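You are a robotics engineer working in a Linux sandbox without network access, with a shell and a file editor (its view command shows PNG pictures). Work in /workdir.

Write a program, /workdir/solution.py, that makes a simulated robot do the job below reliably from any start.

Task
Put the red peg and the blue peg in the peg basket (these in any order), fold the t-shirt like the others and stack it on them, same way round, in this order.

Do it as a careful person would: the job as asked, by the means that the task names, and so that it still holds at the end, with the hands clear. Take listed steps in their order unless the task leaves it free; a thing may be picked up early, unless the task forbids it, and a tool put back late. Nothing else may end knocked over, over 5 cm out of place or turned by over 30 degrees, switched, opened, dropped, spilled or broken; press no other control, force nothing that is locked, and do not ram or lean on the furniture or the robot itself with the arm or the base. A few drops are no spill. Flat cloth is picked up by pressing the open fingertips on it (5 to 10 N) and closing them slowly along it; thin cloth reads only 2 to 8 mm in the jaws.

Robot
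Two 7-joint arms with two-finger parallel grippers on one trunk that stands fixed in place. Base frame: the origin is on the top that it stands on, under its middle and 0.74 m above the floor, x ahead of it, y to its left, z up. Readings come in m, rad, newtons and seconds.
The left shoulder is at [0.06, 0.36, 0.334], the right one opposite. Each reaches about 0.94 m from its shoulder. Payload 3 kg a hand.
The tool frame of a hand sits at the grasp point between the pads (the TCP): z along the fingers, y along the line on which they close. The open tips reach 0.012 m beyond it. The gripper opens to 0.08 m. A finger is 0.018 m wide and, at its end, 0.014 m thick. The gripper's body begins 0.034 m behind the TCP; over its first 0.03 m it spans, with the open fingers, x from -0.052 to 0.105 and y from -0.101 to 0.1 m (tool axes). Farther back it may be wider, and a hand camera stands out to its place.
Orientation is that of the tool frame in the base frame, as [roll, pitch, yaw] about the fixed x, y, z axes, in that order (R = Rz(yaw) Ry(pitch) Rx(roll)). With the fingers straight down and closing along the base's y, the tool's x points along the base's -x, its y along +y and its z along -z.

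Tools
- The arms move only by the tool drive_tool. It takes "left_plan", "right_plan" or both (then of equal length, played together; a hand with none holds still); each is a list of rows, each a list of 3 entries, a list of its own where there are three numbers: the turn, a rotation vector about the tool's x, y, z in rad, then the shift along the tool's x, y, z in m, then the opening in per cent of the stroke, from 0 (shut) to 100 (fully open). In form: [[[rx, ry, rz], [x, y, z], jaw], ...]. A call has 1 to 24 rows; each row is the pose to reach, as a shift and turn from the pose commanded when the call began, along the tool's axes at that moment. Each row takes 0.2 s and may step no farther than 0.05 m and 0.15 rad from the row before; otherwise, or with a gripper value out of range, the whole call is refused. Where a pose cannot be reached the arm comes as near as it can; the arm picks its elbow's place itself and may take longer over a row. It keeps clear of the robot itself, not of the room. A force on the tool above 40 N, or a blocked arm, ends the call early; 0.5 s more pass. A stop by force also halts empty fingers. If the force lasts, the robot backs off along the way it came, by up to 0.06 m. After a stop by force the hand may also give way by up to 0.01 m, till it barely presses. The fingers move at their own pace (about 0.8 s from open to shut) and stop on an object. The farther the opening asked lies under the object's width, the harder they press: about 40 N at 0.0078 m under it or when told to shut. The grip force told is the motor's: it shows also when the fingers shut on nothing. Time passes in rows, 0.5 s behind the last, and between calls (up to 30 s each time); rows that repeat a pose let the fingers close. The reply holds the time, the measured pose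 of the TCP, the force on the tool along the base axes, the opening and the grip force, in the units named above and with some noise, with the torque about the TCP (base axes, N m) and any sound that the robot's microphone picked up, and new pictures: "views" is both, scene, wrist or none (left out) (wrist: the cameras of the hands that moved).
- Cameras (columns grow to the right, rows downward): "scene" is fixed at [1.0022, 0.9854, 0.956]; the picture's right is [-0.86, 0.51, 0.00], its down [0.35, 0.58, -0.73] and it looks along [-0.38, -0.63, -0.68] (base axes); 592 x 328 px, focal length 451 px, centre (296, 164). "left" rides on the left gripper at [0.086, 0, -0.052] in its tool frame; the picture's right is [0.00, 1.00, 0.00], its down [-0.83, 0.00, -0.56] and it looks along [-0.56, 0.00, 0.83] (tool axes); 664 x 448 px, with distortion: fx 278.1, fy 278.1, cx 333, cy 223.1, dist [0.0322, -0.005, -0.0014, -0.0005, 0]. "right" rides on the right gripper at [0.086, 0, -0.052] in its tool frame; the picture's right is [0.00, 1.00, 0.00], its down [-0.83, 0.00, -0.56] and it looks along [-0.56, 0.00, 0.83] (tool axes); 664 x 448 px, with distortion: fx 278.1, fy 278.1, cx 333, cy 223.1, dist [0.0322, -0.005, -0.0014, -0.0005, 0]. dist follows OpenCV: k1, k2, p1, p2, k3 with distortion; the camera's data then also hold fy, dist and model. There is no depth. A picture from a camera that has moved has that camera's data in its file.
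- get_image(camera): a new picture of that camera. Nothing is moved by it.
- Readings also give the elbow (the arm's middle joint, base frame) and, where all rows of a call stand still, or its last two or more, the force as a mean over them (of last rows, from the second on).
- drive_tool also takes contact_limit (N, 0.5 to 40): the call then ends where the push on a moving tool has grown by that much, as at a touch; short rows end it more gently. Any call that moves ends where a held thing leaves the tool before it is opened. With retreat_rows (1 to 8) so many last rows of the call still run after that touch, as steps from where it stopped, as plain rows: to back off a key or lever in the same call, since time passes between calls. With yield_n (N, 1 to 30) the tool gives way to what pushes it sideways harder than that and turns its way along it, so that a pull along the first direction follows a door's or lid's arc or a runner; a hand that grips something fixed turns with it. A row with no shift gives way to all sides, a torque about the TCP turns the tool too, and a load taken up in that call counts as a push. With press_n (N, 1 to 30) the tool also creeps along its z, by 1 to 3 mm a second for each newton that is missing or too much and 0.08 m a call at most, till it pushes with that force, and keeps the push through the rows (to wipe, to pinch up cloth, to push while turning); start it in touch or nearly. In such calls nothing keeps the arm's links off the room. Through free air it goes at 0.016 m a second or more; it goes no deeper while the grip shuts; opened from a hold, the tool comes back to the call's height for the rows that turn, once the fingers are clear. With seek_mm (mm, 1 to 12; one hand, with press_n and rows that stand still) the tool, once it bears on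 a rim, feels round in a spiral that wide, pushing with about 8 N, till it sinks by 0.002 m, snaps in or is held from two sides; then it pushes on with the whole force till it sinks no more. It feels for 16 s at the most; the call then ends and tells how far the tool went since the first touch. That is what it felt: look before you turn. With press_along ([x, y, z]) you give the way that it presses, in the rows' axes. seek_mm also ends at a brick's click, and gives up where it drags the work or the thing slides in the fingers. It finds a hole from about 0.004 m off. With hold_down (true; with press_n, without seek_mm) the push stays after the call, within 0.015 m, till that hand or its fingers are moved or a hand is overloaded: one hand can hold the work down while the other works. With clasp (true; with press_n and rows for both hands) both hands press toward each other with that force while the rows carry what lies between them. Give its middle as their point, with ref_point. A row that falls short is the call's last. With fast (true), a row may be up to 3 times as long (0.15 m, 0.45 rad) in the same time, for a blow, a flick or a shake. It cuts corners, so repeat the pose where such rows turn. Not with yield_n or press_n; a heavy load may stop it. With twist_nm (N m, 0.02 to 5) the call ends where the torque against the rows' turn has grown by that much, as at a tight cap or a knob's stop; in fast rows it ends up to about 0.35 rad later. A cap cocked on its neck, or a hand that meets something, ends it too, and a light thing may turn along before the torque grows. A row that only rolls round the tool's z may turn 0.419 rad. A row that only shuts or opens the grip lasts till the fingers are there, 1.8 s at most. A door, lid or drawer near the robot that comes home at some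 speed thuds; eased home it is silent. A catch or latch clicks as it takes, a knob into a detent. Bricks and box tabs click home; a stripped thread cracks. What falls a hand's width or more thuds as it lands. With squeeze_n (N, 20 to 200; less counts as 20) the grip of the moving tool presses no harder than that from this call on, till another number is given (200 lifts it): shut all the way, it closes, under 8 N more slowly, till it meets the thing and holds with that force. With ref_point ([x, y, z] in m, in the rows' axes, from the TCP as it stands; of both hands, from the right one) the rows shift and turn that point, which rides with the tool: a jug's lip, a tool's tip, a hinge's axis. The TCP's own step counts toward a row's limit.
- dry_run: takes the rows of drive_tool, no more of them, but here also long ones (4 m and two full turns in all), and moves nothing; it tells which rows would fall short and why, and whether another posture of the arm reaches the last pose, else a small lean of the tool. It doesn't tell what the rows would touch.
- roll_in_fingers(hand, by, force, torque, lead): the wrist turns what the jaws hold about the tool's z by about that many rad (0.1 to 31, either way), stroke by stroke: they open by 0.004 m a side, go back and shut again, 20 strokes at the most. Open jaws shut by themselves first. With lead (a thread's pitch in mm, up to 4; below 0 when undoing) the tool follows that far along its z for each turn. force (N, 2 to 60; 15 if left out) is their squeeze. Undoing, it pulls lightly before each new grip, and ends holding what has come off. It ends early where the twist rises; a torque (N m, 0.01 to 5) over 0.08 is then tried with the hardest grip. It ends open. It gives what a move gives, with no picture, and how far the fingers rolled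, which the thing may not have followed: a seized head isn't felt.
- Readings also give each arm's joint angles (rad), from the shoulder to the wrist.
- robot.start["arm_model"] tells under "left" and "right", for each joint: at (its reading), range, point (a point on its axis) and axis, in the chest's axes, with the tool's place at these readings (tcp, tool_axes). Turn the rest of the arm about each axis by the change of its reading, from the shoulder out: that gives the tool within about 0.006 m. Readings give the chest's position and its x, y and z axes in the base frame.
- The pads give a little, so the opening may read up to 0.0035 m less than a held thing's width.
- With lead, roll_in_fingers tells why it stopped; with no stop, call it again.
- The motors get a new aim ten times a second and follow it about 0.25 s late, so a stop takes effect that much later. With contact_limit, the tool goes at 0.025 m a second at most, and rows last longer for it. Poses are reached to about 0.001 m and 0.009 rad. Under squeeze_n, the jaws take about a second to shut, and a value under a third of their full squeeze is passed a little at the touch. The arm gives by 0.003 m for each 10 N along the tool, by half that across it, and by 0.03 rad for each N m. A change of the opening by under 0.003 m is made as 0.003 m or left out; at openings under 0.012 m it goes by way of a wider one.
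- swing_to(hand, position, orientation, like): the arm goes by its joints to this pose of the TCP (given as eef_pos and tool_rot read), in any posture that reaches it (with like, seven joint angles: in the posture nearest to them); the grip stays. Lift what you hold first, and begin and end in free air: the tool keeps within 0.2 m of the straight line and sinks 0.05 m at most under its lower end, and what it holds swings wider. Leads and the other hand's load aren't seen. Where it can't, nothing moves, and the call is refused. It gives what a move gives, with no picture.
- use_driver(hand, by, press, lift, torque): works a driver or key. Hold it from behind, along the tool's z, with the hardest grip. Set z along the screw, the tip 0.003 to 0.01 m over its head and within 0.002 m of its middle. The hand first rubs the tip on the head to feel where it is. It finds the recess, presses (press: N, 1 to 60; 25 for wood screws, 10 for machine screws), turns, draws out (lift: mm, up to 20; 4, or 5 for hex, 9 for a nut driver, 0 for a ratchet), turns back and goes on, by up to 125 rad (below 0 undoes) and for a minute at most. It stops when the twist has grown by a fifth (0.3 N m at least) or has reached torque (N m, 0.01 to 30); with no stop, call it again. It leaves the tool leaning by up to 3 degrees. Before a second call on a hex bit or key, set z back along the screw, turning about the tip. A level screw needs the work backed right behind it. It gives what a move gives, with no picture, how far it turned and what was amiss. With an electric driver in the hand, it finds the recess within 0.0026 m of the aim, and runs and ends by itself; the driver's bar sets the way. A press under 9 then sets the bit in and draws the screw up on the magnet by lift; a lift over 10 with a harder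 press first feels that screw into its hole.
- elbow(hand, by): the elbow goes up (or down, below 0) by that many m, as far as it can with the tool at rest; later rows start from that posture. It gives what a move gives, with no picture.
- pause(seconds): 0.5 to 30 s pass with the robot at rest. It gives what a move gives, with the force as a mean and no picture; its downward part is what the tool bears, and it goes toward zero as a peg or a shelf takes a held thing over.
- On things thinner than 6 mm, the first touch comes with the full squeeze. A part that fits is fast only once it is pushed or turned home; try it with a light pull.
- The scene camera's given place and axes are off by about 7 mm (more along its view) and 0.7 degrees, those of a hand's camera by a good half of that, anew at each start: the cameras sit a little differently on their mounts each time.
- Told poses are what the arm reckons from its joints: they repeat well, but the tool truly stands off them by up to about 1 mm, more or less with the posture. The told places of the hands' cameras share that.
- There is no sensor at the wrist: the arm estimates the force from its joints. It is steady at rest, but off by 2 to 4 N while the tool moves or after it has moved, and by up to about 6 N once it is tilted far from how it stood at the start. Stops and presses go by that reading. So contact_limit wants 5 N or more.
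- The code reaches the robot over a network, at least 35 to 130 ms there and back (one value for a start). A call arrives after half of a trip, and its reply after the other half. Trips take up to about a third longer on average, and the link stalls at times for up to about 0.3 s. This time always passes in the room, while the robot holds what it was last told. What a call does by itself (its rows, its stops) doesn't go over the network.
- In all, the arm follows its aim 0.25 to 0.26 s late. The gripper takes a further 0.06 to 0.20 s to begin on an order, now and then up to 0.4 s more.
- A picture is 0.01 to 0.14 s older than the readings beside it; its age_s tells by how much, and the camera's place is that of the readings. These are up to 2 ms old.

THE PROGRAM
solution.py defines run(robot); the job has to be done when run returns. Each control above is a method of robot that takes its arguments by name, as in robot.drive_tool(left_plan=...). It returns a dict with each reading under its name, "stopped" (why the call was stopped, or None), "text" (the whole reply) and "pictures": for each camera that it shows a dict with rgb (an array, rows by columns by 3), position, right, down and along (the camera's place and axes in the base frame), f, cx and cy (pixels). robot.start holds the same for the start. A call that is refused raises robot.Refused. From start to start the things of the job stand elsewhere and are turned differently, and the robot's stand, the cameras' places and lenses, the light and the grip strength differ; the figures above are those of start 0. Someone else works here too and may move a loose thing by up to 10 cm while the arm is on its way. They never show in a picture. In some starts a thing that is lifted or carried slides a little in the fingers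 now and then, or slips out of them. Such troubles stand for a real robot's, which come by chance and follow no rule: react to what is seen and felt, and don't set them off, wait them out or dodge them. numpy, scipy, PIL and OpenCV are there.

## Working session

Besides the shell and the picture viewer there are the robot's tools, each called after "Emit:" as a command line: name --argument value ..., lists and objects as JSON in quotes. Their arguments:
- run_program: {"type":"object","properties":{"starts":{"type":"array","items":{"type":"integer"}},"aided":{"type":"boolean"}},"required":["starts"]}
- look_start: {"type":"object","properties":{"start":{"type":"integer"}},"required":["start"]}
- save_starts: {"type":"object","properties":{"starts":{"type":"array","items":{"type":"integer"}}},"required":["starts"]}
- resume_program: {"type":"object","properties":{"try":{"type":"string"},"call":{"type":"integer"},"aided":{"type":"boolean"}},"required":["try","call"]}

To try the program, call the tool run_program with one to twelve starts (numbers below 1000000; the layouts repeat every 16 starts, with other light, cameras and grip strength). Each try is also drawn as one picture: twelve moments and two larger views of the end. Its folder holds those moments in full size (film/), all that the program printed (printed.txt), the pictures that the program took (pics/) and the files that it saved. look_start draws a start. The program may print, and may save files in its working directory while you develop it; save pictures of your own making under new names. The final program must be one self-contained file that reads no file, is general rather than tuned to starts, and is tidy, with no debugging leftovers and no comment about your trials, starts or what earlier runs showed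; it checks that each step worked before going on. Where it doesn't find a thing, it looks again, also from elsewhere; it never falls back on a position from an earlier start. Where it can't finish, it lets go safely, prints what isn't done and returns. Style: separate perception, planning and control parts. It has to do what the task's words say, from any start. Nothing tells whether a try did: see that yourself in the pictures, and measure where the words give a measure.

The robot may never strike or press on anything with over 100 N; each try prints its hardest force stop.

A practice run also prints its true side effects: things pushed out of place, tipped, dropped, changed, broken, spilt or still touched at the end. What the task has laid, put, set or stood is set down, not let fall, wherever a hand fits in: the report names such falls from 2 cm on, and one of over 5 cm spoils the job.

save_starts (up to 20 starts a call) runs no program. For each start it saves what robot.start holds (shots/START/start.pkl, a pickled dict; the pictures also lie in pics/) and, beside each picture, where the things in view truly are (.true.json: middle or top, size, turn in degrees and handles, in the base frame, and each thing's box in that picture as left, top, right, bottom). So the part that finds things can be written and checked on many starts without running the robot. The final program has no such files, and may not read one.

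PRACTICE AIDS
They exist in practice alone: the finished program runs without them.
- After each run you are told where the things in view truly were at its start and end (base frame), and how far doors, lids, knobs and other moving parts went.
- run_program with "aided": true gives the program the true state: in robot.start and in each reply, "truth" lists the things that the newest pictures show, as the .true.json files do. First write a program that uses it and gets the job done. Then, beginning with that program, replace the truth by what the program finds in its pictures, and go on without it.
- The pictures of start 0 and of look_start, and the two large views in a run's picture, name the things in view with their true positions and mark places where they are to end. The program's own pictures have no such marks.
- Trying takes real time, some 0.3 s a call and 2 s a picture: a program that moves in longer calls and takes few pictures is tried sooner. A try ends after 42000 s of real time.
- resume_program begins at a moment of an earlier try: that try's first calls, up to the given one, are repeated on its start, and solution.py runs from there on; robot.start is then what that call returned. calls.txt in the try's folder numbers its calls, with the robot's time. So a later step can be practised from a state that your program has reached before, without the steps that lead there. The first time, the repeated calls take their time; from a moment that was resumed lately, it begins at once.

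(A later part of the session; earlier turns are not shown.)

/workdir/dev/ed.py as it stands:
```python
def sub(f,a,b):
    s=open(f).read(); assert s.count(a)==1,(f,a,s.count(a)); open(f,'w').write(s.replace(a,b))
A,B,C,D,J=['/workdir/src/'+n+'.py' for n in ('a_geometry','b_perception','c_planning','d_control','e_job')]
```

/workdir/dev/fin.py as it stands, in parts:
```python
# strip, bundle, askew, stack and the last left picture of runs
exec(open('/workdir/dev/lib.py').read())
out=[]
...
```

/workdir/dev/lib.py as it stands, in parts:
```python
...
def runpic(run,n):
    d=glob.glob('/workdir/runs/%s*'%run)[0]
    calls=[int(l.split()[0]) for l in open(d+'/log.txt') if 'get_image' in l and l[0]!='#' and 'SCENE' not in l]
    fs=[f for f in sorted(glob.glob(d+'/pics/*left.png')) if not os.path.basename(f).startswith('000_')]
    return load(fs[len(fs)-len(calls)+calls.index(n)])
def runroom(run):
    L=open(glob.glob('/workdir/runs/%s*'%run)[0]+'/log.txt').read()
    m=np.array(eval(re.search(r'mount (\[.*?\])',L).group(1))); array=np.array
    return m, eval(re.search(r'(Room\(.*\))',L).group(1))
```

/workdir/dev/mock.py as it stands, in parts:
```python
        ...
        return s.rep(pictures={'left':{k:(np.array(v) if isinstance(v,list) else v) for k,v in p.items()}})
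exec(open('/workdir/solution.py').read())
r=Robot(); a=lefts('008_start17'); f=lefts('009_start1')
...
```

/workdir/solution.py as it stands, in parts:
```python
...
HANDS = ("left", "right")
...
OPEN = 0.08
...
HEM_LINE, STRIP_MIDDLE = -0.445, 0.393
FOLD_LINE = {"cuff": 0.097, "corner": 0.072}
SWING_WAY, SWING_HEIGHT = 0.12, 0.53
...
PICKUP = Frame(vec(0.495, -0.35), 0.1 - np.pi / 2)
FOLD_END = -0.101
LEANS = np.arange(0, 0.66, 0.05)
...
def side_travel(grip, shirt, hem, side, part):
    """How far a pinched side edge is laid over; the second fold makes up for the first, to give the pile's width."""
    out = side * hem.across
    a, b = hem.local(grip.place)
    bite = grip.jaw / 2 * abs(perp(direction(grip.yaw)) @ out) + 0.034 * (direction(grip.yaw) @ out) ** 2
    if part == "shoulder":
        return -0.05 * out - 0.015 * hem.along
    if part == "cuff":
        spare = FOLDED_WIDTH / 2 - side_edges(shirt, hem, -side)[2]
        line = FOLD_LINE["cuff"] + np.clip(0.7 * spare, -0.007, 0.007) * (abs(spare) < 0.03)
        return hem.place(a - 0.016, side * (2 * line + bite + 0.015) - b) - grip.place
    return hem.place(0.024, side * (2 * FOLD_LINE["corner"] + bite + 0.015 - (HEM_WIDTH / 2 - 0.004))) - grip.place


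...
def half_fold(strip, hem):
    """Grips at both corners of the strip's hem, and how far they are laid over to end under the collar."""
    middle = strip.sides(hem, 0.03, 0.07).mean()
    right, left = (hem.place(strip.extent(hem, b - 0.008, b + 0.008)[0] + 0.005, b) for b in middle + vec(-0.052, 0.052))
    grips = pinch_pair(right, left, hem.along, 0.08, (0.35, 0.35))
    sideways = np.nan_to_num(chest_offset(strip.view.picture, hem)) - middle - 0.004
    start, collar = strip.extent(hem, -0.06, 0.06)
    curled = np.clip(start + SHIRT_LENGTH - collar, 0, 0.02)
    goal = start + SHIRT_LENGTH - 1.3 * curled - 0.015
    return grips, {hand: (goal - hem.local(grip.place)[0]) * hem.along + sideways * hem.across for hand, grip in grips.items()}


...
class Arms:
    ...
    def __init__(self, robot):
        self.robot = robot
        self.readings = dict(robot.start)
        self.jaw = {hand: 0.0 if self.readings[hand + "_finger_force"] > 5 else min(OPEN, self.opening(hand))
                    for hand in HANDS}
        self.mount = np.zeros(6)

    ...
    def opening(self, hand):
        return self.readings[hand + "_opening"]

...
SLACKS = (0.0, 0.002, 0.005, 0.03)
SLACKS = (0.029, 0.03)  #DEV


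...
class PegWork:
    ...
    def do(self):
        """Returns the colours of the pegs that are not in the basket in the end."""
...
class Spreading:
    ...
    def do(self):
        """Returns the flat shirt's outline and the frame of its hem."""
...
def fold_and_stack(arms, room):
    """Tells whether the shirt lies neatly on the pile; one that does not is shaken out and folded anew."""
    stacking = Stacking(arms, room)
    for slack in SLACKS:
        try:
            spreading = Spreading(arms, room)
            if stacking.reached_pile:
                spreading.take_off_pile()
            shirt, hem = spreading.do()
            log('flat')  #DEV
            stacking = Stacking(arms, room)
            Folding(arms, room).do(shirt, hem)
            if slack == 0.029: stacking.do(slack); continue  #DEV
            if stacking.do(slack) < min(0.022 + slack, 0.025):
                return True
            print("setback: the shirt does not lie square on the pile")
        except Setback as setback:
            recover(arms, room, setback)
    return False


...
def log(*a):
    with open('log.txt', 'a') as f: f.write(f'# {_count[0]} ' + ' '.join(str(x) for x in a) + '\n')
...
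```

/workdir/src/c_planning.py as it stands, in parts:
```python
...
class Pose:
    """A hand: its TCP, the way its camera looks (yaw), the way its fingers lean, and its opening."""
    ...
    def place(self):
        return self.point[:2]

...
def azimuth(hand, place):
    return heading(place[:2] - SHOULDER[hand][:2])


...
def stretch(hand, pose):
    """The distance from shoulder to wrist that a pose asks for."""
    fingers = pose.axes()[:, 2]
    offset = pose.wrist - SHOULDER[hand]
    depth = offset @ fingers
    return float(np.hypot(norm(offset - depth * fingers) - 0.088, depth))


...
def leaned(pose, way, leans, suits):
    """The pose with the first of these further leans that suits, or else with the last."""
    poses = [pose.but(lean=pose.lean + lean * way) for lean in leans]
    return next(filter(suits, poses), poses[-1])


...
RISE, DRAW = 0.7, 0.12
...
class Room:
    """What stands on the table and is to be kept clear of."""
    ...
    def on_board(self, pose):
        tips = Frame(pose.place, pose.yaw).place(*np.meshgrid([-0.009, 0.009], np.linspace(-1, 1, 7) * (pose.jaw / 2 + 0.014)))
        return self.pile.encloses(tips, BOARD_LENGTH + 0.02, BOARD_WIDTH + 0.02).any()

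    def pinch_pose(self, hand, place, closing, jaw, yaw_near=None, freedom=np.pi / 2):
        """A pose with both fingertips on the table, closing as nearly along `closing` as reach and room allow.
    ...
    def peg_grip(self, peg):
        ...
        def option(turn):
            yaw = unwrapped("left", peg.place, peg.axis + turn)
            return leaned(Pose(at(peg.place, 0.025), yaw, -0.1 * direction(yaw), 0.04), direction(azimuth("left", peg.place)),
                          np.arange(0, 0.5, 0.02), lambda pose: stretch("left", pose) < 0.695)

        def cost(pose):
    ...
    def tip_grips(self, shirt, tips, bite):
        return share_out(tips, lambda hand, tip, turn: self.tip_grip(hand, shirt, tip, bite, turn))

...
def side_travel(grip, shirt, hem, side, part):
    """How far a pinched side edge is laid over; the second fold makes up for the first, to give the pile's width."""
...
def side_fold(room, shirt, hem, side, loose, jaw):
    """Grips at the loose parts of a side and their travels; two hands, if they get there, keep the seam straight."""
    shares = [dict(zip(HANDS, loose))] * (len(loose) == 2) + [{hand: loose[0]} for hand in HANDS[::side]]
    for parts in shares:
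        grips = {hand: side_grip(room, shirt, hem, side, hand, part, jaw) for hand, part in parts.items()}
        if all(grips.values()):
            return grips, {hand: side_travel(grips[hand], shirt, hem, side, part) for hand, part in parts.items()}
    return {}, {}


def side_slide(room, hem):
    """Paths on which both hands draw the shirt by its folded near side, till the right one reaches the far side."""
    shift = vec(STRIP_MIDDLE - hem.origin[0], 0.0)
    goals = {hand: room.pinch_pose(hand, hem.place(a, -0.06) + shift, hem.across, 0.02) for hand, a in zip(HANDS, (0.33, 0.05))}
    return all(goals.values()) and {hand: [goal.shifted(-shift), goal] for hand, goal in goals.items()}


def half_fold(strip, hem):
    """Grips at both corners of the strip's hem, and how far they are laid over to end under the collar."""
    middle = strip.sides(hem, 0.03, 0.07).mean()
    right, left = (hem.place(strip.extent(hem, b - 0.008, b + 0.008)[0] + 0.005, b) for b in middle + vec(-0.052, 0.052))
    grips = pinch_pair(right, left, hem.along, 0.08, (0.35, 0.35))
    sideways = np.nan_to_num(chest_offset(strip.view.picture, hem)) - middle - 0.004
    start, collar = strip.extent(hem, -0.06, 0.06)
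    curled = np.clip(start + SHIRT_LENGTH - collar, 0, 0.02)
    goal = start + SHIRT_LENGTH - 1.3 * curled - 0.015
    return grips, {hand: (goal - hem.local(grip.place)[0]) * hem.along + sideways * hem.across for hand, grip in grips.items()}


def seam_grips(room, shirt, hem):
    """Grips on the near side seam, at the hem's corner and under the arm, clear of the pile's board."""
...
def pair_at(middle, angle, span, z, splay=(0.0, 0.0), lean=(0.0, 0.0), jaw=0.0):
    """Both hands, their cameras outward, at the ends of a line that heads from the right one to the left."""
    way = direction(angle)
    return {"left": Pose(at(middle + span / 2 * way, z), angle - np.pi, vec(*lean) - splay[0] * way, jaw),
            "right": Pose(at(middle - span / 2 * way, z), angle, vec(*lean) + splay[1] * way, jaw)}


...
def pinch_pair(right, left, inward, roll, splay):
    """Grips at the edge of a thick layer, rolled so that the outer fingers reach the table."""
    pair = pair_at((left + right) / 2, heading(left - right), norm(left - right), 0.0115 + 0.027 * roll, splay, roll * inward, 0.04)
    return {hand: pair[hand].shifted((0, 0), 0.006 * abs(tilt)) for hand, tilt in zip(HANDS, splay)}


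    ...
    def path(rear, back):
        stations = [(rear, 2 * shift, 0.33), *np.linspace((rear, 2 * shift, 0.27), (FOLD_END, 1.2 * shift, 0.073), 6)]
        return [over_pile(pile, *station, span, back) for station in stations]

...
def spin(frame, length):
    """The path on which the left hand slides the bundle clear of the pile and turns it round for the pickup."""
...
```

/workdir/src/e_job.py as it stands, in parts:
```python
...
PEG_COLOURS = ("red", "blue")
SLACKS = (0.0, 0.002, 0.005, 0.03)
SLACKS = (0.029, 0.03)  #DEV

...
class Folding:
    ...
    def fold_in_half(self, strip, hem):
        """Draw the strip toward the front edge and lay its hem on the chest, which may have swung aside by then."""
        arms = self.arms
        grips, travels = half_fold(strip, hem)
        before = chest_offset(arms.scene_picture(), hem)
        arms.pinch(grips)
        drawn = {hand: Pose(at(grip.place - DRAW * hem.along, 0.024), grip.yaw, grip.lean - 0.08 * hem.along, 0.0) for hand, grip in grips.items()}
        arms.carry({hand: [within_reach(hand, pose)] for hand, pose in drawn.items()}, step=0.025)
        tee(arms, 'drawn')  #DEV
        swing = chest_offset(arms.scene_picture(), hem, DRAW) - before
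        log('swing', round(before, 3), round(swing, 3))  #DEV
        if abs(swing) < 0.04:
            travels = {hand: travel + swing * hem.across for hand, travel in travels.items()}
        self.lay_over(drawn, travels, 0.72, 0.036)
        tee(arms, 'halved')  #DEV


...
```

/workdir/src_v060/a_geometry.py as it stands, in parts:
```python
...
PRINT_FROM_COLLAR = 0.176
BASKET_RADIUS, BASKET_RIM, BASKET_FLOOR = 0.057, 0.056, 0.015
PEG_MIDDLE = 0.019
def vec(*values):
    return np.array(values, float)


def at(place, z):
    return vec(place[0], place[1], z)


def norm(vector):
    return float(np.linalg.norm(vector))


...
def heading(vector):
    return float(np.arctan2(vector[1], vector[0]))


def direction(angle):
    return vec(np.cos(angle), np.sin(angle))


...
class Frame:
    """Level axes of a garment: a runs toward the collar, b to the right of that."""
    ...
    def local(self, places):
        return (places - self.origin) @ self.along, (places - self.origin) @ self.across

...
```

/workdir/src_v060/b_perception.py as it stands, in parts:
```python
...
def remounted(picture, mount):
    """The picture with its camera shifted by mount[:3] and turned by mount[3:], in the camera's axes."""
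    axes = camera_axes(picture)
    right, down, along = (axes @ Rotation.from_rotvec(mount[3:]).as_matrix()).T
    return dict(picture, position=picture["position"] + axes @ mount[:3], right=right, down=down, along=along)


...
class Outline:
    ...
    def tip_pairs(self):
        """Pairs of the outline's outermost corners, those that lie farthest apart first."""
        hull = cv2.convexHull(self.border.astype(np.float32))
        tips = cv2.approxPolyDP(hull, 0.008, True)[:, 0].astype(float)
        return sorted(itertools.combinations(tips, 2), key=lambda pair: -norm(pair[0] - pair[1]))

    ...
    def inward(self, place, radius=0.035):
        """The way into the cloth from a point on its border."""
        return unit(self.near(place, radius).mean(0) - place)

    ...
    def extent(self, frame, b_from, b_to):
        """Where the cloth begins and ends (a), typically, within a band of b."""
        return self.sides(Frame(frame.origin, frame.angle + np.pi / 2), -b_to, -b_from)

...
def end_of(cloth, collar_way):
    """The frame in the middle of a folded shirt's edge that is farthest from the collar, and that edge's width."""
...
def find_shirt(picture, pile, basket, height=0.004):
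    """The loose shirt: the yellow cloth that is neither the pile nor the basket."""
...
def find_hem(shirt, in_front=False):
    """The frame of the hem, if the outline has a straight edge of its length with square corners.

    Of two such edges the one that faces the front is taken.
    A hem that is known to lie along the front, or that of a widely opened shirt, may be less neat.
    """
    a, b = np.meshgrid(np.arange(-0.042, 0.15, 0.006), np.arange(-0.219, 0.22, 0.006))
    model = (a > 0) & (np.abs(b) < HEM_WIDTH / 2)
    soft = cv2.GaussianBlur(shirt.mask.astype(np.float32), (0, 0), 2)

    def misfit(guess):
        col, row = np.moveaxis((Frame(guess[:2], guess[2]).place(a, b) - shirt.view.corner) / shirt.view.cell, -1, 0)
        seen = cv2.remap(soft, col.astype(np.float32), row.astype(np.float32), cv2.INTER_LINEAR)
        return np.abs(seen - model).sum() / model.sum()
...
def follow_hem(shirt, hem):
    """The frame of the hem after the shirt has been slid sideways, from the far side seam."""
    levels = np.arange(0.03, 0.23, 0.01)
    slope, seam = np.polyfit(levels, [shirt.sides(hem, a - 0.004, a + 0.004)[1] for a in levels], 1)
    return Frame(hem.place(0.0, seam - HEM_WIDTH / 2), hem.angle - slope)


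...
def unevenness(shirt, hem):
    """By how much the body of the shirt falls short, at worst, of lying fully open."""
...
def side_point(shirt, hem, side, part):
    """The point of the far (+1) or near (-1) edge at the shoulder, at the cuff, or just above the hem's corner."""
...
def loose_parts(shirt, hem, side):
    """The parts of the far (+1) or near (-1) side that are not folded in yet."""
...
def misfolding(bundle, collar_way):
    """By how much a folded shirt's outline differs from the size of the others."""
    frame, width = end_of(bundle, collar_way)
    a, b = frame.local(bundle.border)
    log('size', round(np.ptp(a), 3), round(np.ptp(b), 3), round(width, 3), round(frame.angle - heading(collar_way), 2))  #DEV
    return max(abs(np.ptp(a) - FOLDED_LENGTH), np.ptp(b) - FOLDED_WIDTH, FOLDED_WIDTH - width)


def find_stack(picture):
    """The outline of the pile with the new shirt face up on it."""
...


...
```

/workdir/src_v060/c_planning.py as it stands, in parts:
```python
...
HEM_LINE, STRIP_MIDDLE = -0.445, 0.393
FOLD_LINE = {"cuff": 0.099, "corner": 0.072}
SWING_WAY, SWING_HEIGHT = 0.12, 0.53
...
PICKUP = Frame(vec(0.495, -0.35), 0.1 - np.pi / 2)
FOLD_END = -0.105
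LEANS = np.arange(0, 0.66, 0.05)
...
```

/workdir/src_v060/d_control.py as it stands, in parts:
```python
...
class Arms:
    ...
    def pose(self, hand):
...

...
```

View /workdir/view/a.png

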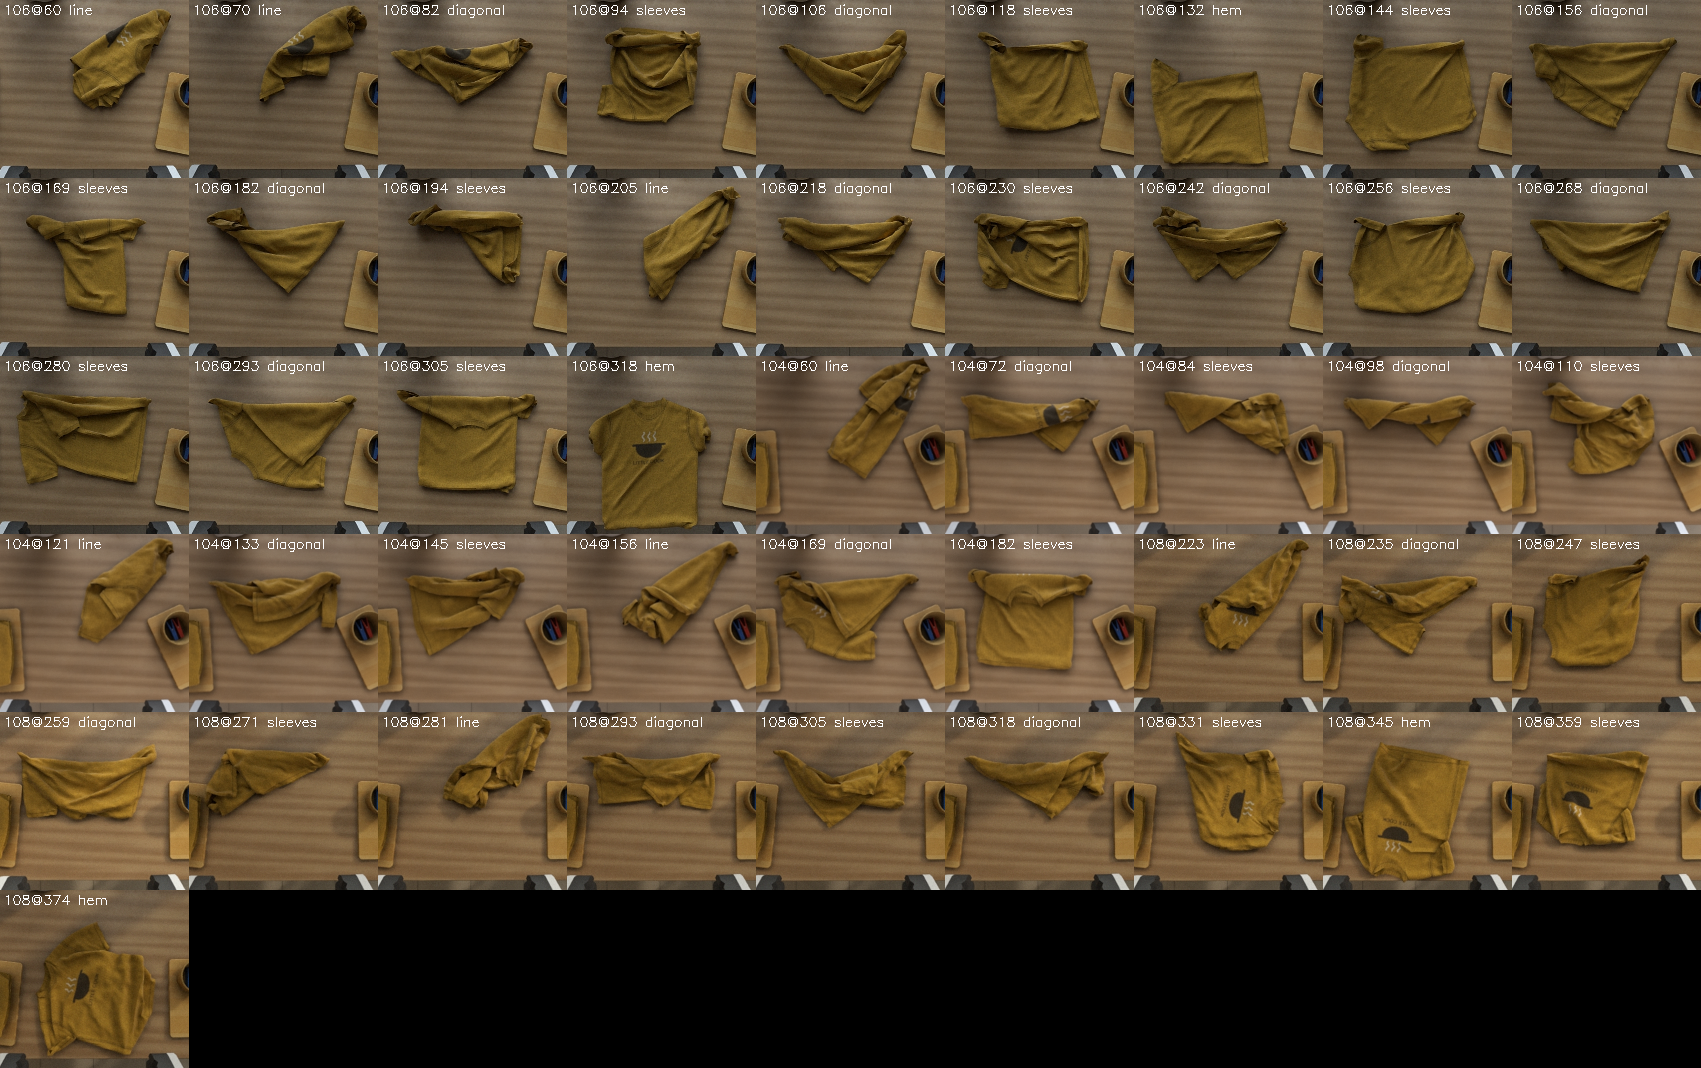

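```bash
cd /workdir; cp -r src src_v061; cat > /tmp/e4.py <<'E'
exec(open('dev/ed.py').read())
sub(C,'"cuff": 0.097','"cuff": 0.099')
sub(C,'np.clip(0.7 * spare, -0.007, 0.007) * (abs(spare) < 0.03)','np.clip(0.7 * spare - 0.003, -0.01, 0.004) * (abs(spare) < 0.03)')
sub(C,'1.3 * curled - 0.015','1.3 * curled - 0.021')
sub(C,'FOLD_END = -0.101','FOLD_END = -0.105')
sub(J,"SLACKS = (0.029, 0.03)  #DEV\n","")
sub(J,"            if slack == 0.029: stacking.do(slack); continue  #DEV\n","")
sub(D,'''        self.jaw = {hand: 0.0 if self.readings[hand + "_finger_force"] > 5 else min(OPEN, self.opening(hand))
                    for hand in HANDS}
''','''        self.jaw = {hand: min(OPEN, self.opening(hand)) for hand in HANDS}
''')
E
python3 /tmp/e4.py; cat > dev/final.sh <<'E'
cd /workdir
cat src/*.py | grep -v '#DEV' | python3 -c "import sys,re; print(re.sub(r'\n{4,}','\n\n\n',sys.stdin.read()).rstrip())" > solution.py
python3 -m py_compile solution.py
E
sh dev/final.sh; python3 - <<'E'
import ast,re
s=open('/workdir/solution.py').read(); t=ast.parse(s)
names=set()
for n in ast.walk(t):
    if isinstance(n,(ast.FunctionDef,ast.ClassDef)): names.add(n.name)
    if isinstance(n,ast.Name) and isinstance(n.ctx,ast.Store): names.add(n.id)
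    if isinstance(n,ast.Attribute) and isinstance(n.ctx,ast.Store): names.add(n.attr)
    if isinstance(n,ast.alias): names.add(n.asname or n.name)
print([n for n in names if len(re.findall(r'\b'+re.escape(n)+r'\b',s))<2])
for f in ast.walk(t):
    if isinstance(f,ast.FunctionDef):
        loads={n.id for n in ast.walk(f) if isinstance(n,ast.Name) and isinstance(n.ctx,ast.Load)}
        st={n.id for n in ast.walk(f) if isinstance(n,ast.Name) and isinstance(n.ctx,ast.Store)}|{a.arg for a in f.args.args}
        u=st-loads-{'_','self'}
        if u: print(f.name,u)
print(len(s.splitlines()),[(i+1,len(l)) for i,l in enumerate(s.splitlines()) if len(l)>125])
print(re.findall(r'\b(?:log|tee)\(',s.replace('np.log(','')))
E
python3 -m pyflakes solution.py 2>&1 | head
```

```text
['run', 'BASKET_FLOOR']
1519 [(638, 127), (668, 126), (778, 128), (791, 127), (831, 132), (878, 129), (1428, 147)]
[]
python3.13: No module named pyflakes
```

```bash
cd /workdir; cat > /tmp/e5.py <<'E'
exec(open('dev/ed.py').read())
sub(A,"BASKET_RADIUS, BASKET_RIM, BASKET_FLOOR = 0.057, 0.056, 0.015","BASKET_RADIUS, BASKET_RIM = 0.057, 0.056")
sub(C,'''        tips = Frame(pose.place, pose.yaw).place(*np.meshgrid([-0.009, 0.009], np.linspace(-1, 1, 7) * (pose.jaw / 2 + 0.014)))
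''','''        """Whether a fingertip would come down on the board under the pile."""
        a, b = np.meshgrid([-0.009, 0.009], np.linspace(-1, 1, 7) * (pose.jaw / 2 + 0.014))
        tips = Frame(pose.place, pose.yaw).place(a, b)
''')
sub(C,'''            return leaned(Pose(at(peg.place, 0.025), yaw, -0.1 * direction(yaw), 0.04), direction(azimuth("left", peg.place)),
                          np.arange(0, 0.5, 0.02), lambda pose: stretch("left", pose) < 0.695)
''','''            grip = Pose(at(peg.place, 0.025), yaw, -0.1 * direction(yaw), 0.04)
            outward = direction(azimuth("left", peg.place))
            return leaned(grip, outward, np.arange(0, 0.5, 0.02), lambda pose: stretch("left", pose) < 0.695)
''')
sub(C,'''            return grips, {hand: side_travel(grips[hand], shirt''','''            return grips, {hand: side_travel(grips[hand], shirt''')
sub(C,'''    goals = {hand: room.pinch_pose(hand, hem.place(a, -0.06) + shift, hem.across, 0.02) for hand, a in zip(HANDS, (0.33, 0.05))}
''','''    goals = {hand: room.pinch_pose(hand, hem.place(a, -0.06) + shift, hem.across, 0.02)
             for hand, a in zip(HANDS, (0.33, 0.05))}
''')
sub(C,'''    return grips, {hand: (goal - hem.local(grip.place)[0]) * hem.along + sideways * hem.across for hand, grip in grips.items()}
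''','''    return grips, {hand: (goal - hem.local(grip.place)[0]) * hem.along + sideways * hem.across
                   for hand, grip in grips.items()}
''')
sub(C,'''    pair = pair_at((left + right) / 2, heading(left - right), norm(left - right), 0.0115 + 0.027 * roll, splay, roll * inward, 0.04)
''','''    line = left - right
    pair = pair_at(right + line / 2, heading(line), norm(line), 0.0115 + 0.027 * roll, splay, roll * inward, 0.04)
''')
sub(J,'''        drawn = {hand: Pose(at(grip.place - DRAW * hem.along, 0.024), grip.yaw, grip.lean - 0.08 * hem.along, 0.0) for hand, grip in grips.items()}
''','''        drawn = {hand: Pose(at(grip.place - DRAW * hem.along, 0.024), grip.yaw, grip.lean - 0.08 * hem.along, 0.0)
                 for hand, grip in grips.items()}
''')
sub(B,'''    Of two such edges the one that faces the front is taken.
    A hem that is known to lie along the front, or that of a widely opened shirt, may be less neat.
''','''    Of two such edges the one that faces the front is taken. A hem that is known to lie along the
    front, or that of a widely opened shirt, may be less neat.
''')
sub(J,'''SLACKS = (0.0, 0.002, 0.005, 0.03)
''','''SLACKS = (0.0, 0.002, 0.005, 0.03)  # how much more each further folding of the shirt may be off
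''')
E
python3 /tmp/e5.py; sh dev/final.sh; cat > /tmp/fz.py <<'E'
import sys,traceback,random,warnings,collections
exec(open('/workdir/dev/lib.py').read())
warnings.simplefilter('ignore')
items=[]
for d in sorted(glob.glob('/workdir/runs/0[3-6]*_start*')):
    if not os.path.exists(d+'/log.txt'): continue
    L=open(d+'/log.txt').read()
    if 'mount' not in L or 'Room(' not in L: continue
    items+=[(os.path.basename(d),int(n)) for n in set(re.findall(r'# (\d+) (?:look|edges|bundle|askew)',L))]
random.seed(int(sys.argv[1])); random.shuffle(items); errs=collections.Counter(); t0=time.time(); k=0
for r,n in items:
    if time.time()-t0>400: break
    try: m,room=runroom(r); p=remounted(runpic(r,n),m)
    except Exception: continue
    s=find_shirt(p,room.pile,room.basket)
    if not s: continue
    k+=1
    hem=Frame(vec(random.choice((0.39,0.46)),-0.45),1.57)
    def half():
        g,t=half_fold(s,hem); assert all(np.isfinite(v).all() for v in t.values())
    def sf(side):
        lo=loose_parts(s,hem,side)
        if lo:
            g,t=side_fold(room,s,hem,side,lo,0.038); assert all(np.isfinite(v).all() for v in t.values())
    def st():
        f,w=end_of(s,vec(0,1)); assert np.isfinite(misfolding(s,vec(0,1))); spin(f,s.extent(f,-0.05,0.05)[1])
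    def tips():
        for t in s.tip_pairs()[0]: assert np.isfinite(s.inward(t)).all()
        room.tip_grips(s,[side_point(s,hem,x,'cuff') for x in (1,-1)],0.018)
    for name,f in dict(half=half,near=lambda:sf(-1),far=lambda:sf(1),stack=st,tips=tips,follow=lambda:follow_hem(s,hem),seam=lambda:seam_grips(room,s,hem),uneven=lambda:unevenness(s,hem),fs=lambda:find_stack(p)).items():
        try: f()
        except Exception as e:
            errs[(name,repr(e)[:80])]+=1
print(k,errs)
E
for i in 1 2 3; do python3 /tmp/fz.py $i & done; wait
```

```text
519 Counter()
519 Counter()
519 Counter()
```

```bash
cd /workdir; sh dev/final.sh; cp -r src src_v062; cp solution.py final_v062.py; md5sum solution.py
```

```text
eeeb16d8acb397cef6674837a9c557b9  solution.py
```

Emit:
run_program --starts '[1600,1604,1605,1606,1609,1610,1603,1615,1607,1611,1613,1601]'

```text
start 1600: the program ran to its end; ended at 950 s after 422 calls; force stops 1, the hardest at 48 N; side effects: none; picture: runs/062_start1600/film.png
truly, at the start (base frame, m): red peg middle [0.747, 0.301, 0.018], turned 23.0 degrees; peg basket top [0.708, 0.441, 0.015], turned -152.0 degrees; blue peg middle [0.8, 0.329, 0.018], turned 32.0 degrees; yellow t-shirt middle [0.446, 0.119, 0.035], its own corners (two of the hem, then the upper outer ends) [[0.5, 0.059, 0.002], [0.434, 0.1, 0.001], [0.504, 0.201, 0.001], [0.438, 0.025, 0.003]], the middle of its top edge [0.419, 0.221, 0.002], 17% lying open; peg basket middle [0.708, 0.441, 0.033], turned -152.0 degrees; peg board middle [0.739, 0.381, 0.005], turned 28.0 degrees
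truly, at the end (base frame, m): red peg middle [0.723, 0.449, 0.023], turned 26.0 degrees; peg basket top [0.712, 0.444, 0.015], turned -153.0 degrees; blue peg middle [0.7, 0.438, 0.023], turned 23.0 degrees; yellow t-shirt middle [0.282, -0.125, 0.066], its own corners (two of the hem, then the upper outer ends) [[0.184, -0.046, 0.061], [0.239, -0.02, 0.06], [0.258, -0.104, 0.072], [0.298, -0.091, 0.066]], the middle of its top edge [0.193, -0.033, 0.06], 27% lying open
setback: the right hand holds nothing
setback: the bundle is not of the others' size

start 1604: the program ran to its end; ended at 363 s after 178 calls; force stops 0; side effects: none; picture: runs/062_start1604/film.png
truly, at the start (base frame, m): red peg middle [0.826, 0.315, 0.018], turned 58.0 degrees; peg basket top [0.713, 0.407, 0.015], turned -118.0 degrees; blue peg middle [0.854, 0.368, 0.018], turned 67.0 degrees; yellow t-shirt middle [0.446, 0.119, 0.035], its own corners (two of the hem, then the upper outer ends) [[0.5, 0.059, 0.002], [0.434, 0.1, 0.001], [0.504, 0.201, 0.001], [0.438, 0.025, 0.003]], the middle of its top edge [0.419, 0.221, 0.002], 17% lying open; peg basket middle [0.713, 0.407, 0.033], turned -118.0 degrees
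truly, at the end (base frame, m): red peg middle [0.713, 0.419, 0.023], turned 57.0 degrees; peg basket top [0.708, 0.411, 0.015], turned -120.0 degrees; blue peg middle [0.703, 0.401, 0.023], turned 60.0 degrees; yellow t-shirt middle [0.235, -0.158, 0.065], its own corners (two of the hem, then the upper outer ends) [[0.128, -0.097, 0.056], [0.178, -0.066, 0.063], [0.258, -0.153, 0.061], [0.221, -0.145, 0.067]], the middle of its top edge [0.148, -0.077, 0.057], 27% lying open

start 1605: the program ran to its end; ended at 890 s after 394 calls; force stops 0; side effects: none; picture: runs/062_start1605/film.png
truly, at the start (base frame, m): red peg middle [0.794, 0.296, 0.018], turned 59.0 degrees; peg basket top [0.679, 0.386, 0.015], turned -116.0 degrees; blue peg middle [0.82, 0.35, 0.018], turned 68.0 degrees; yellow t-shirt middle [0.473, 0.121, 0.035], its own corners (two of the hem, then the upper outer ends) [[0.419, 0.181, 0.002], [0.486, 0.141, 0.001], [0.415, 0.04, 0.001], [0.482, 0.216, 0.003]], the middle of its top edge [0.5, 0.019, 0.002], 17% lying open; peg basket middle [0.679, 0.386, 0.033], turned -116.0 degrees; peg board middle [0.74, 0.356, 0.005], turned 64.0 degrees
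truly, at the end (base frame, m): red peg middle [0.689, 0.395, 0.023], turned 63.0 degrees; peg basket top [0.684, 0.385, 0.015], turned -116.0 degrees; blue peg middle [0.679, 0.374, 0.023], turned 60.0 degrees; yellow t-shirt middle [0.256, -0.139, 0.068], its own corners (two of the hem, then the upper outer ends) [[0.145, -0.077, 0.055], [0.23, -0.033, 0.057], [0.282, -0.061, 0.084], [0.188, -0.12, 0.077]], the middle of its top edge [0.179, -0.052, 0.053], 26% lying open
setback: the bundle is not of the others' size

start 1606: the program ran to its end; ended at 664 s after 316 calls; force stops 1, the hardest at 57 N; side effects: none; picture: runs/062_start1606/film.png
truly, at the start (base frame, m): red peg middle [0.792, 0.333, 0.018], turned 51.0 degrees; peg basket top [0.691, 0.44, 0.015], turned -125.0 degrees; blue peg middle [0.826, 0.383, 0.018], turned 60.0 degrees; yellow t-shirt middle [0.446, 0.119, 0.035], its own corners (two of the hem, then the upper outer ends) [[0.5, 0.059, 0.002], [0.434, 0.1, 0.001], [0.504, 0.201, 0.001], [0.438, 0.025, 0.003]], the middle of its top edge [0.419, 0.221, 0.002], 17% lying open; peg basket middle [0.691, 0.44, 0.033], turned -125.0 degrees; peg board middle [0.747, 0.401, 0.005], turned 55.0 degrees
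truly, at the end (base frame, m): red peg middle [0.699, 0.447, 0.023], turned 52.0 degrees; peg basket top [0.691, 0.44, 0.015], turned -125.0 degrees; blue peg middle [0.685, 0.429, 0.023], turned 49.0 degrees; yellow t-shirt middle [0.246, -0.11, 0.065], its own corners (two of the hem, then the upper outer ends) [[0.127, -0.059, 0.063], [0.177, -0.013, 0.066], [0.257, -0.056, 0.066], [0.231, -0.106, 0.069]], the middle of its top edge [0.15, -0.041, 0.067], 27% lying open
setback: a hand fell short of its goal

start 1609: the program ran to its end; ended at 383 s after 190 calls; force stops 0; side effects: none; picture: runs/062_start1609/film.png
truly, at the start (base frame, m): red peg middle [0.745, 0.296, 0.018], turned 27.0 degrees; peg basket top [0.696, 0.433, 0.015], turned -148.0 degrees; blue peg middle [0.797, 0.327, 0.018], turned 36.0 degrees; yellow t-shirt middle [0.458, 0.105, 0.037], its own corners (two of the hem, then the upper outer ends) [[0.419, 0.048, 0.002], [0.429, 0.101, 0.002], [0.529, 0.189, 0.001], [0.493, 0.05, 0.005]], the middle of its top edge [0.487, 0.124, 0.058], 17% lying open; folded yellow t-shirt middle [0.246, -0.099, 0.041], turned 53.0 degrees; peg basket middle [0.696, 0.433, 0.033], turned -148.0 degrees; folded yellow t-shirt middle [0.231, -0.098, 0.02], turned 50.0 degrees; shirt board middle [0.24, -0.098, 0.005], turned 51.0 degrees
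truly, at the end (base frame, m): red peg middle [0.704, 0.439, 0.023], turned 27.0 degrees; peg basket top [0.696, 0.434, 0.015], turned -149.0 degrees; blue peg middle [0.688, 0.43, 0.023], turned 34.0 degrees; yellow t-shirt middle [0.247, -0.106, 0.067], its own corners (two of the hem, then the upper outer ends) [[0.142, -0.064, 0.061], [0.195, -0.001, 0.064], [0.302, -0.069, 0.06], [0.21, -0.077, 0.065]], the middle of its top edge [0.145, -0.037, 0.054], 26% lying open

start 1610: the program ran to its end; ended at 351 s after 164 calls; force stops 0; side effects: none; picture: runs/062_start1610/film.png
truly, at the start (base frame, m): red peg middle [0.763, 0.289, 0.018], turned 29.0 degrees; peg basket top [0.708, 0.425, 0.015], turned -146.0 degrees; blue peg middle [0.813, 0.323, 0.018], turned 38.0 degrees; yellow t-shirt middle [0.446, 0.119, 0.035], its own corners (two of the hem, then the upper outer ends) [[0.5, 0.059, 0.002], [0.434, 0.1, 0.001], [0.504, 0.201, 0.001], [0.438, 0.025, 0.003]], the middle of its top edge [0.419, 0.221, 0.002], 17% lying open; peg basket middle [0.708, 0.425, 0.033], turned -146.0 degrees
truly, at the end (base frame, m): red peg middle [0.721, 0.436, 0.023], turned 32.0 degrees; peg basket top [0.709, 0.431, 0.015], turned -148.0 degrees; blue peg middle [0.7, 0.425, 0.023], turned 29.0 degrees; yellow t-shirt middle [0.174, -0.181, 0.066], its own corners (two of the hem, then the upper outer ends) [[0.051, -0.141, 0.056], [0.138, -0.075, 0.061], [0.225, -0.139, 0.069], [0.107, -0.211, 0.068]], the middle of its top edge [0.088, -0.094, 0.053], 27% lying open

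start 1603: the program ran to its end; ended at 372 s after 184 calls; force stops 1, the hardest at 56 N; side effects: none; picture: runs/062_start1603/film.png
truly, at the start (base frame, m): red peg middle [0.767, 0.295, 0.018], turned 53.0 degrees; peg basket top [0.663, 0.398, 0.015], turned -123.0 degrees; blue peg middle [0.8, 0.346, 0.018], turned 62.0 degrees; yellow t-shirt middle [0.473, 0.121, 0.035], its own corners (two of the hem, then the upper outer ends) [[0.419, 0.181, 0.002], [0.486, 0.141, 0.001], [0.415, 0.04, 0.001], [0.482, 0.215, 0.003]], the middle of its top edge [0.5, 0.019, 0.002], 17% lying open; peg basket middle [0.663, 0.398, 0.033], turned -123.0 degrees; peg board middle [0.72, 0.361, 0.005], turned 57.0 degrees
truly, at the end (base frame, m): red peg middle [0.671, 0.41, 0.023], turned 58.0 degrees; peg basket top [0.663, 0.4, 0.015], turned -123.0 degrees; blue peg middle [0.657, 0.39, 0.023], turned 55.0 degrees; yellow t-shirt middle [0.214, -0.167, 0.067], its own corners (two of the hem, then the upper outer ends) [[0.138, -0.071, 0.06], [0.213, -0.052, 0.067], [0.273, -0.127, 0.07], [0.188, -0.147, 0.059]], the middle of its top edge [0.18, -0.05, 0.06], 27% lying open

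start 1615: the program ran to its end; ended at 376 s after 188 calls; force stops 0; side effects: none; picture: runs/062_start1615/film.png
truly, at the start (base frame, m): red peg middle [0.785, 0.344, 0.018], turned 52.0 degrees; peg basket top [0.682, 0.448, 0.015], turned -124.0 degrees; blue peg middle [0.818, 0.393, 0.018], turned 61.0 degrees; yellow t-shirt middle [0.473, 0.121, 0.035], its own corners (two of the hem, then the upper outer ends) [[0.419, 0.181, 0.002], [0.486, 0.141, 0.001], [0.415, 0.04, 0.001], [0.482, 0.215, 0.003]], the middle of its top edge [0.5, 0.019, 0.002], 17% lying open; peg basket middle [0.682, 0.448, 0.033], turned -124.0 degrees; peg board middle [0.739, 0.41, 0.005], turned 56.0 degrees
truly, at the end (base frame, m): red peg middle [0.687, 0.453, 0.023], turned 53.0 degrees; peg basket top [0.682, 0.448, 0.015], turned -124.0 degrees; blue peg middle [0.677, 0.437, 0.023], turned 57.0 degrees; yellow t-shirt middle [0.2, -0.167, 0.068], its own corners (two of the hem, then the upper outer ends) [[0.106, -0.141, 0.074], [0.18, -0.069, 0.06], [0.171, -0.158, 0.086], [0.185, -0.186, 0.064]], the middle of its top edge [0.086, -0.119, 0.057], 26% lying open

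start 1607: the program ran to its end; ended at 339 s after 168 calls; force stops 1, the hardest at 62 N; side effects: none; picture: runs/062_start1607/film.png
truly, at the start (base frame, m): red peg middle [0.778, 0.276, 0.018], turned 49.0 degrees; peg basket top [0.681, 0.386, 0.015], turned -127.0 degrees; blue peg middle [0.814, 0.325, 0.018], turned 58.0 degrees; yellow t-shirt middle [0.446, 0.119, 0.035], its own corners (two of the hem, then the upper outer ends) [[0.5, 0.059, 0.002], [0.434, 0.1, 0.001], [0.504, 0.201, 0.001], [0.438, 0.025, 0.003]], the middle of its top edge [0.419, 0.221, 0.002], 17% lying open; peg basket middle [0.681, 0.386, 0.033], turned -127.0 degrees
truly, at the end (base frame, m): red peg middle [0.688, 0.394, 0.023], turned 52.0 degrees; peg basket top [0.681, 0.386, 0.015], turned -126.0 degrees; blue peg middle [0.674, 0.376, 0.023], turned 49.0 degrees; yellow t-shirt middle [0.221, -0.14, 0.066], its own corners (two of the hem, then the upper outer ends) [[0.114, -0.062, 0.056], [0.217, -0.02, 0.059], [0.295, -0.138, 0.062], [0.216, -0.118, 0.057]], the middle of its top edge [0.173, -0.027, 0.051], 27% lying open

start 1611: the program ran to its end; ended at 457 s after 224 calls; force stops 1, the hardest at 48 N; side effects: none; picture: runs/062_start1611/film.png
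truly, at the start (base frame, m): red peg middle [0.762, 0.329, 0.018], turned 55.0 degrees; peg basket top [0.654, 0.427, 0.015], turned -120.0 degrees; blue peg middle [0.793, 0.381, 0.018], turned 64.0 degrees; yellow t-shirt middle [0.473, 0.121, 0.035], its own corners (two of the hem, then the upper outer ends) [[0.419, 0.181, 0.002], [0.486, 0.141, 0.001], [0.415, 0.04, 0.001], [0.482, 0.215, 0.003]], the middle of its top edge [0.5, 0.019, 0.002], 17% lying open; peg basket middle [0.654, 0.427, 0.033], turned -120.0 degrees; peg board middle [0.713, 0.393, 0.005], turned 60.0 degrees
truly, at the end (base frame, m): red peg middle [0.659, 0.435, 0.023], turned 55.0 degrees; peg basket top [0.653, 0.428, 0.015], turned -120.0 degrees; blue peg middle [0.648, 0.419, 0.023], turned 61.0 degrees; yellow t-shirt middle [0.274, -0.118, 0.067], its own corners (two of the hem, then the upper outer ends) [[0.201, -0.02, 0.057], [0.267, -0.006, 0.056], [0.343, -0.084, 0.073], [0.21, -0.086, 0.081]], the middle of its top edge [0.225, -0.014, 0.056], 26% lying open

start 1613: the program ran to its end; ended at 785 s after 364 calls; force stops 0; side effects: none; picture: runs/062_start1613/film.png
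truly, at the start (base frame, m): red peg middle [0.781, 0.283, 0.018], turned 33.0 degrees; peg basket top [0.717, 0.414, 0.015], turned -142.0 degrees; blue peg middle [0.828, 0.32, 0.018], turned 42.0 degrees; yellow t-shirt middle [0.446, 0.119, 0.035], its own corners (two of the hem, then the upper outer ends) [[0.5, 0.059, 0.002], [0.434, 0.1, 0.001], [0.504, 0.201, 0.001], [0.438, 0.025, 0.003]], the middle of its top edge [0.419, 0.221, 0.002], 17% lying open; folded yellow t-shirt middle [0.256, -0.105, 0.041], turned 30.0 degrees; folded yellow t-shirt middle [0.249, -0.098, 0.02], turned 27.0 degrees; shirt board middle [0.251, -0.102, 0.005], turned 28.0 degrees; peg basket middle [0.717, 0.414, 0.033], turned -142.0 degrees
truly, at the end (base frame, m): red peg middle [0.727, 0.422, 0.023], turned 38.0 degrees; peg basket top [0.716, 0.416, 0.015], turned -143.0 degrees; blue peg middle [0.706, 0.407, 0.023], turned 34.0 degrees; yellow t-shirt middle [0.256, -0.109, 0.066], its own corners (two of the hem, then the upper outer ends) [[0.145, -0.032, 0.06], [0.248, 0.025, 0.058], [0.317, -0.088, 0.073], [0.2, -0.108, 0.061]], the middle of its top edge [0.207, -0.007, 0.056], 25% lying open
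truly, parts that move: second window handle turns from 0 (shut) to 90 (open) degrees: 0 at the start, 0 to 0 on the way, 0 at the end
setback: the bundle is not of the others' size
setback: the left hand holds nothing

start 1601: the program ran to its end; ended at 645 s after 301 calls; force stops 0; side effects: none; picture: runs/062_start1601/film.png
truly, at the start (base frame, m): red peg middle [0.77, 0.308, 0.018], turned 51.0 degrees; peg basket top [0.67, 0.414, 0.015], turned -125.0 degrees; blue peg middle [0.804, 0.357, 0.018], turned 60.0 degrees; yellow t-shirt middle [0.473, 0.121, 0.035], its own corners (two of the hem, then the upper outer ends) [[0.419, 0.181, 0.002], [0.486, 0.141, 0.001], [0.415, 0.04, 0.001], [0.482, 0.216, 0.003]], the middle of its top edge [0.5, 0.019, 0.002], 17% lying open; peg basket middle [0.67, 0.414, 0.033], turned -125.0 degrees; folded yellow t-shirt middle [0.267, -0.12, 0.041], turned 60.0 degrees; folded yellow t-shirt middle [0.251, -0.122, 0.02], turned 57.0 degrees; shirt board middle [0.261, -0.12, 0.005], turned 59.0 degrees; peg board middle [0.726, 0.375, 0.005], turned 55.0 degrees
truly, at the end (base frame, m): red peg middle [0.673, 0.425, 0.023], turned 53.0 degrees; peg basket top [0.667, 0.416, 0.015], turned -126.0 degrees; blue peg middle [0.66, 0.406, 0.023], turned 51.0 degrees; yellow t-shirt middle [0.271, -0.122, 0.067], its own corners (two of the hem, then the upper outer ends) [[0.151, -0.082, 0.065], [0.196, -0.015, 0.062], [0.268, -0.062, 0.072], [0.203, -0.146, 0.077]], the middle of its top edge [0.173, -0.058, 0.064], 26% lying open
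setback: the right hand holds nothing
setback: the right hand holds nothing
```

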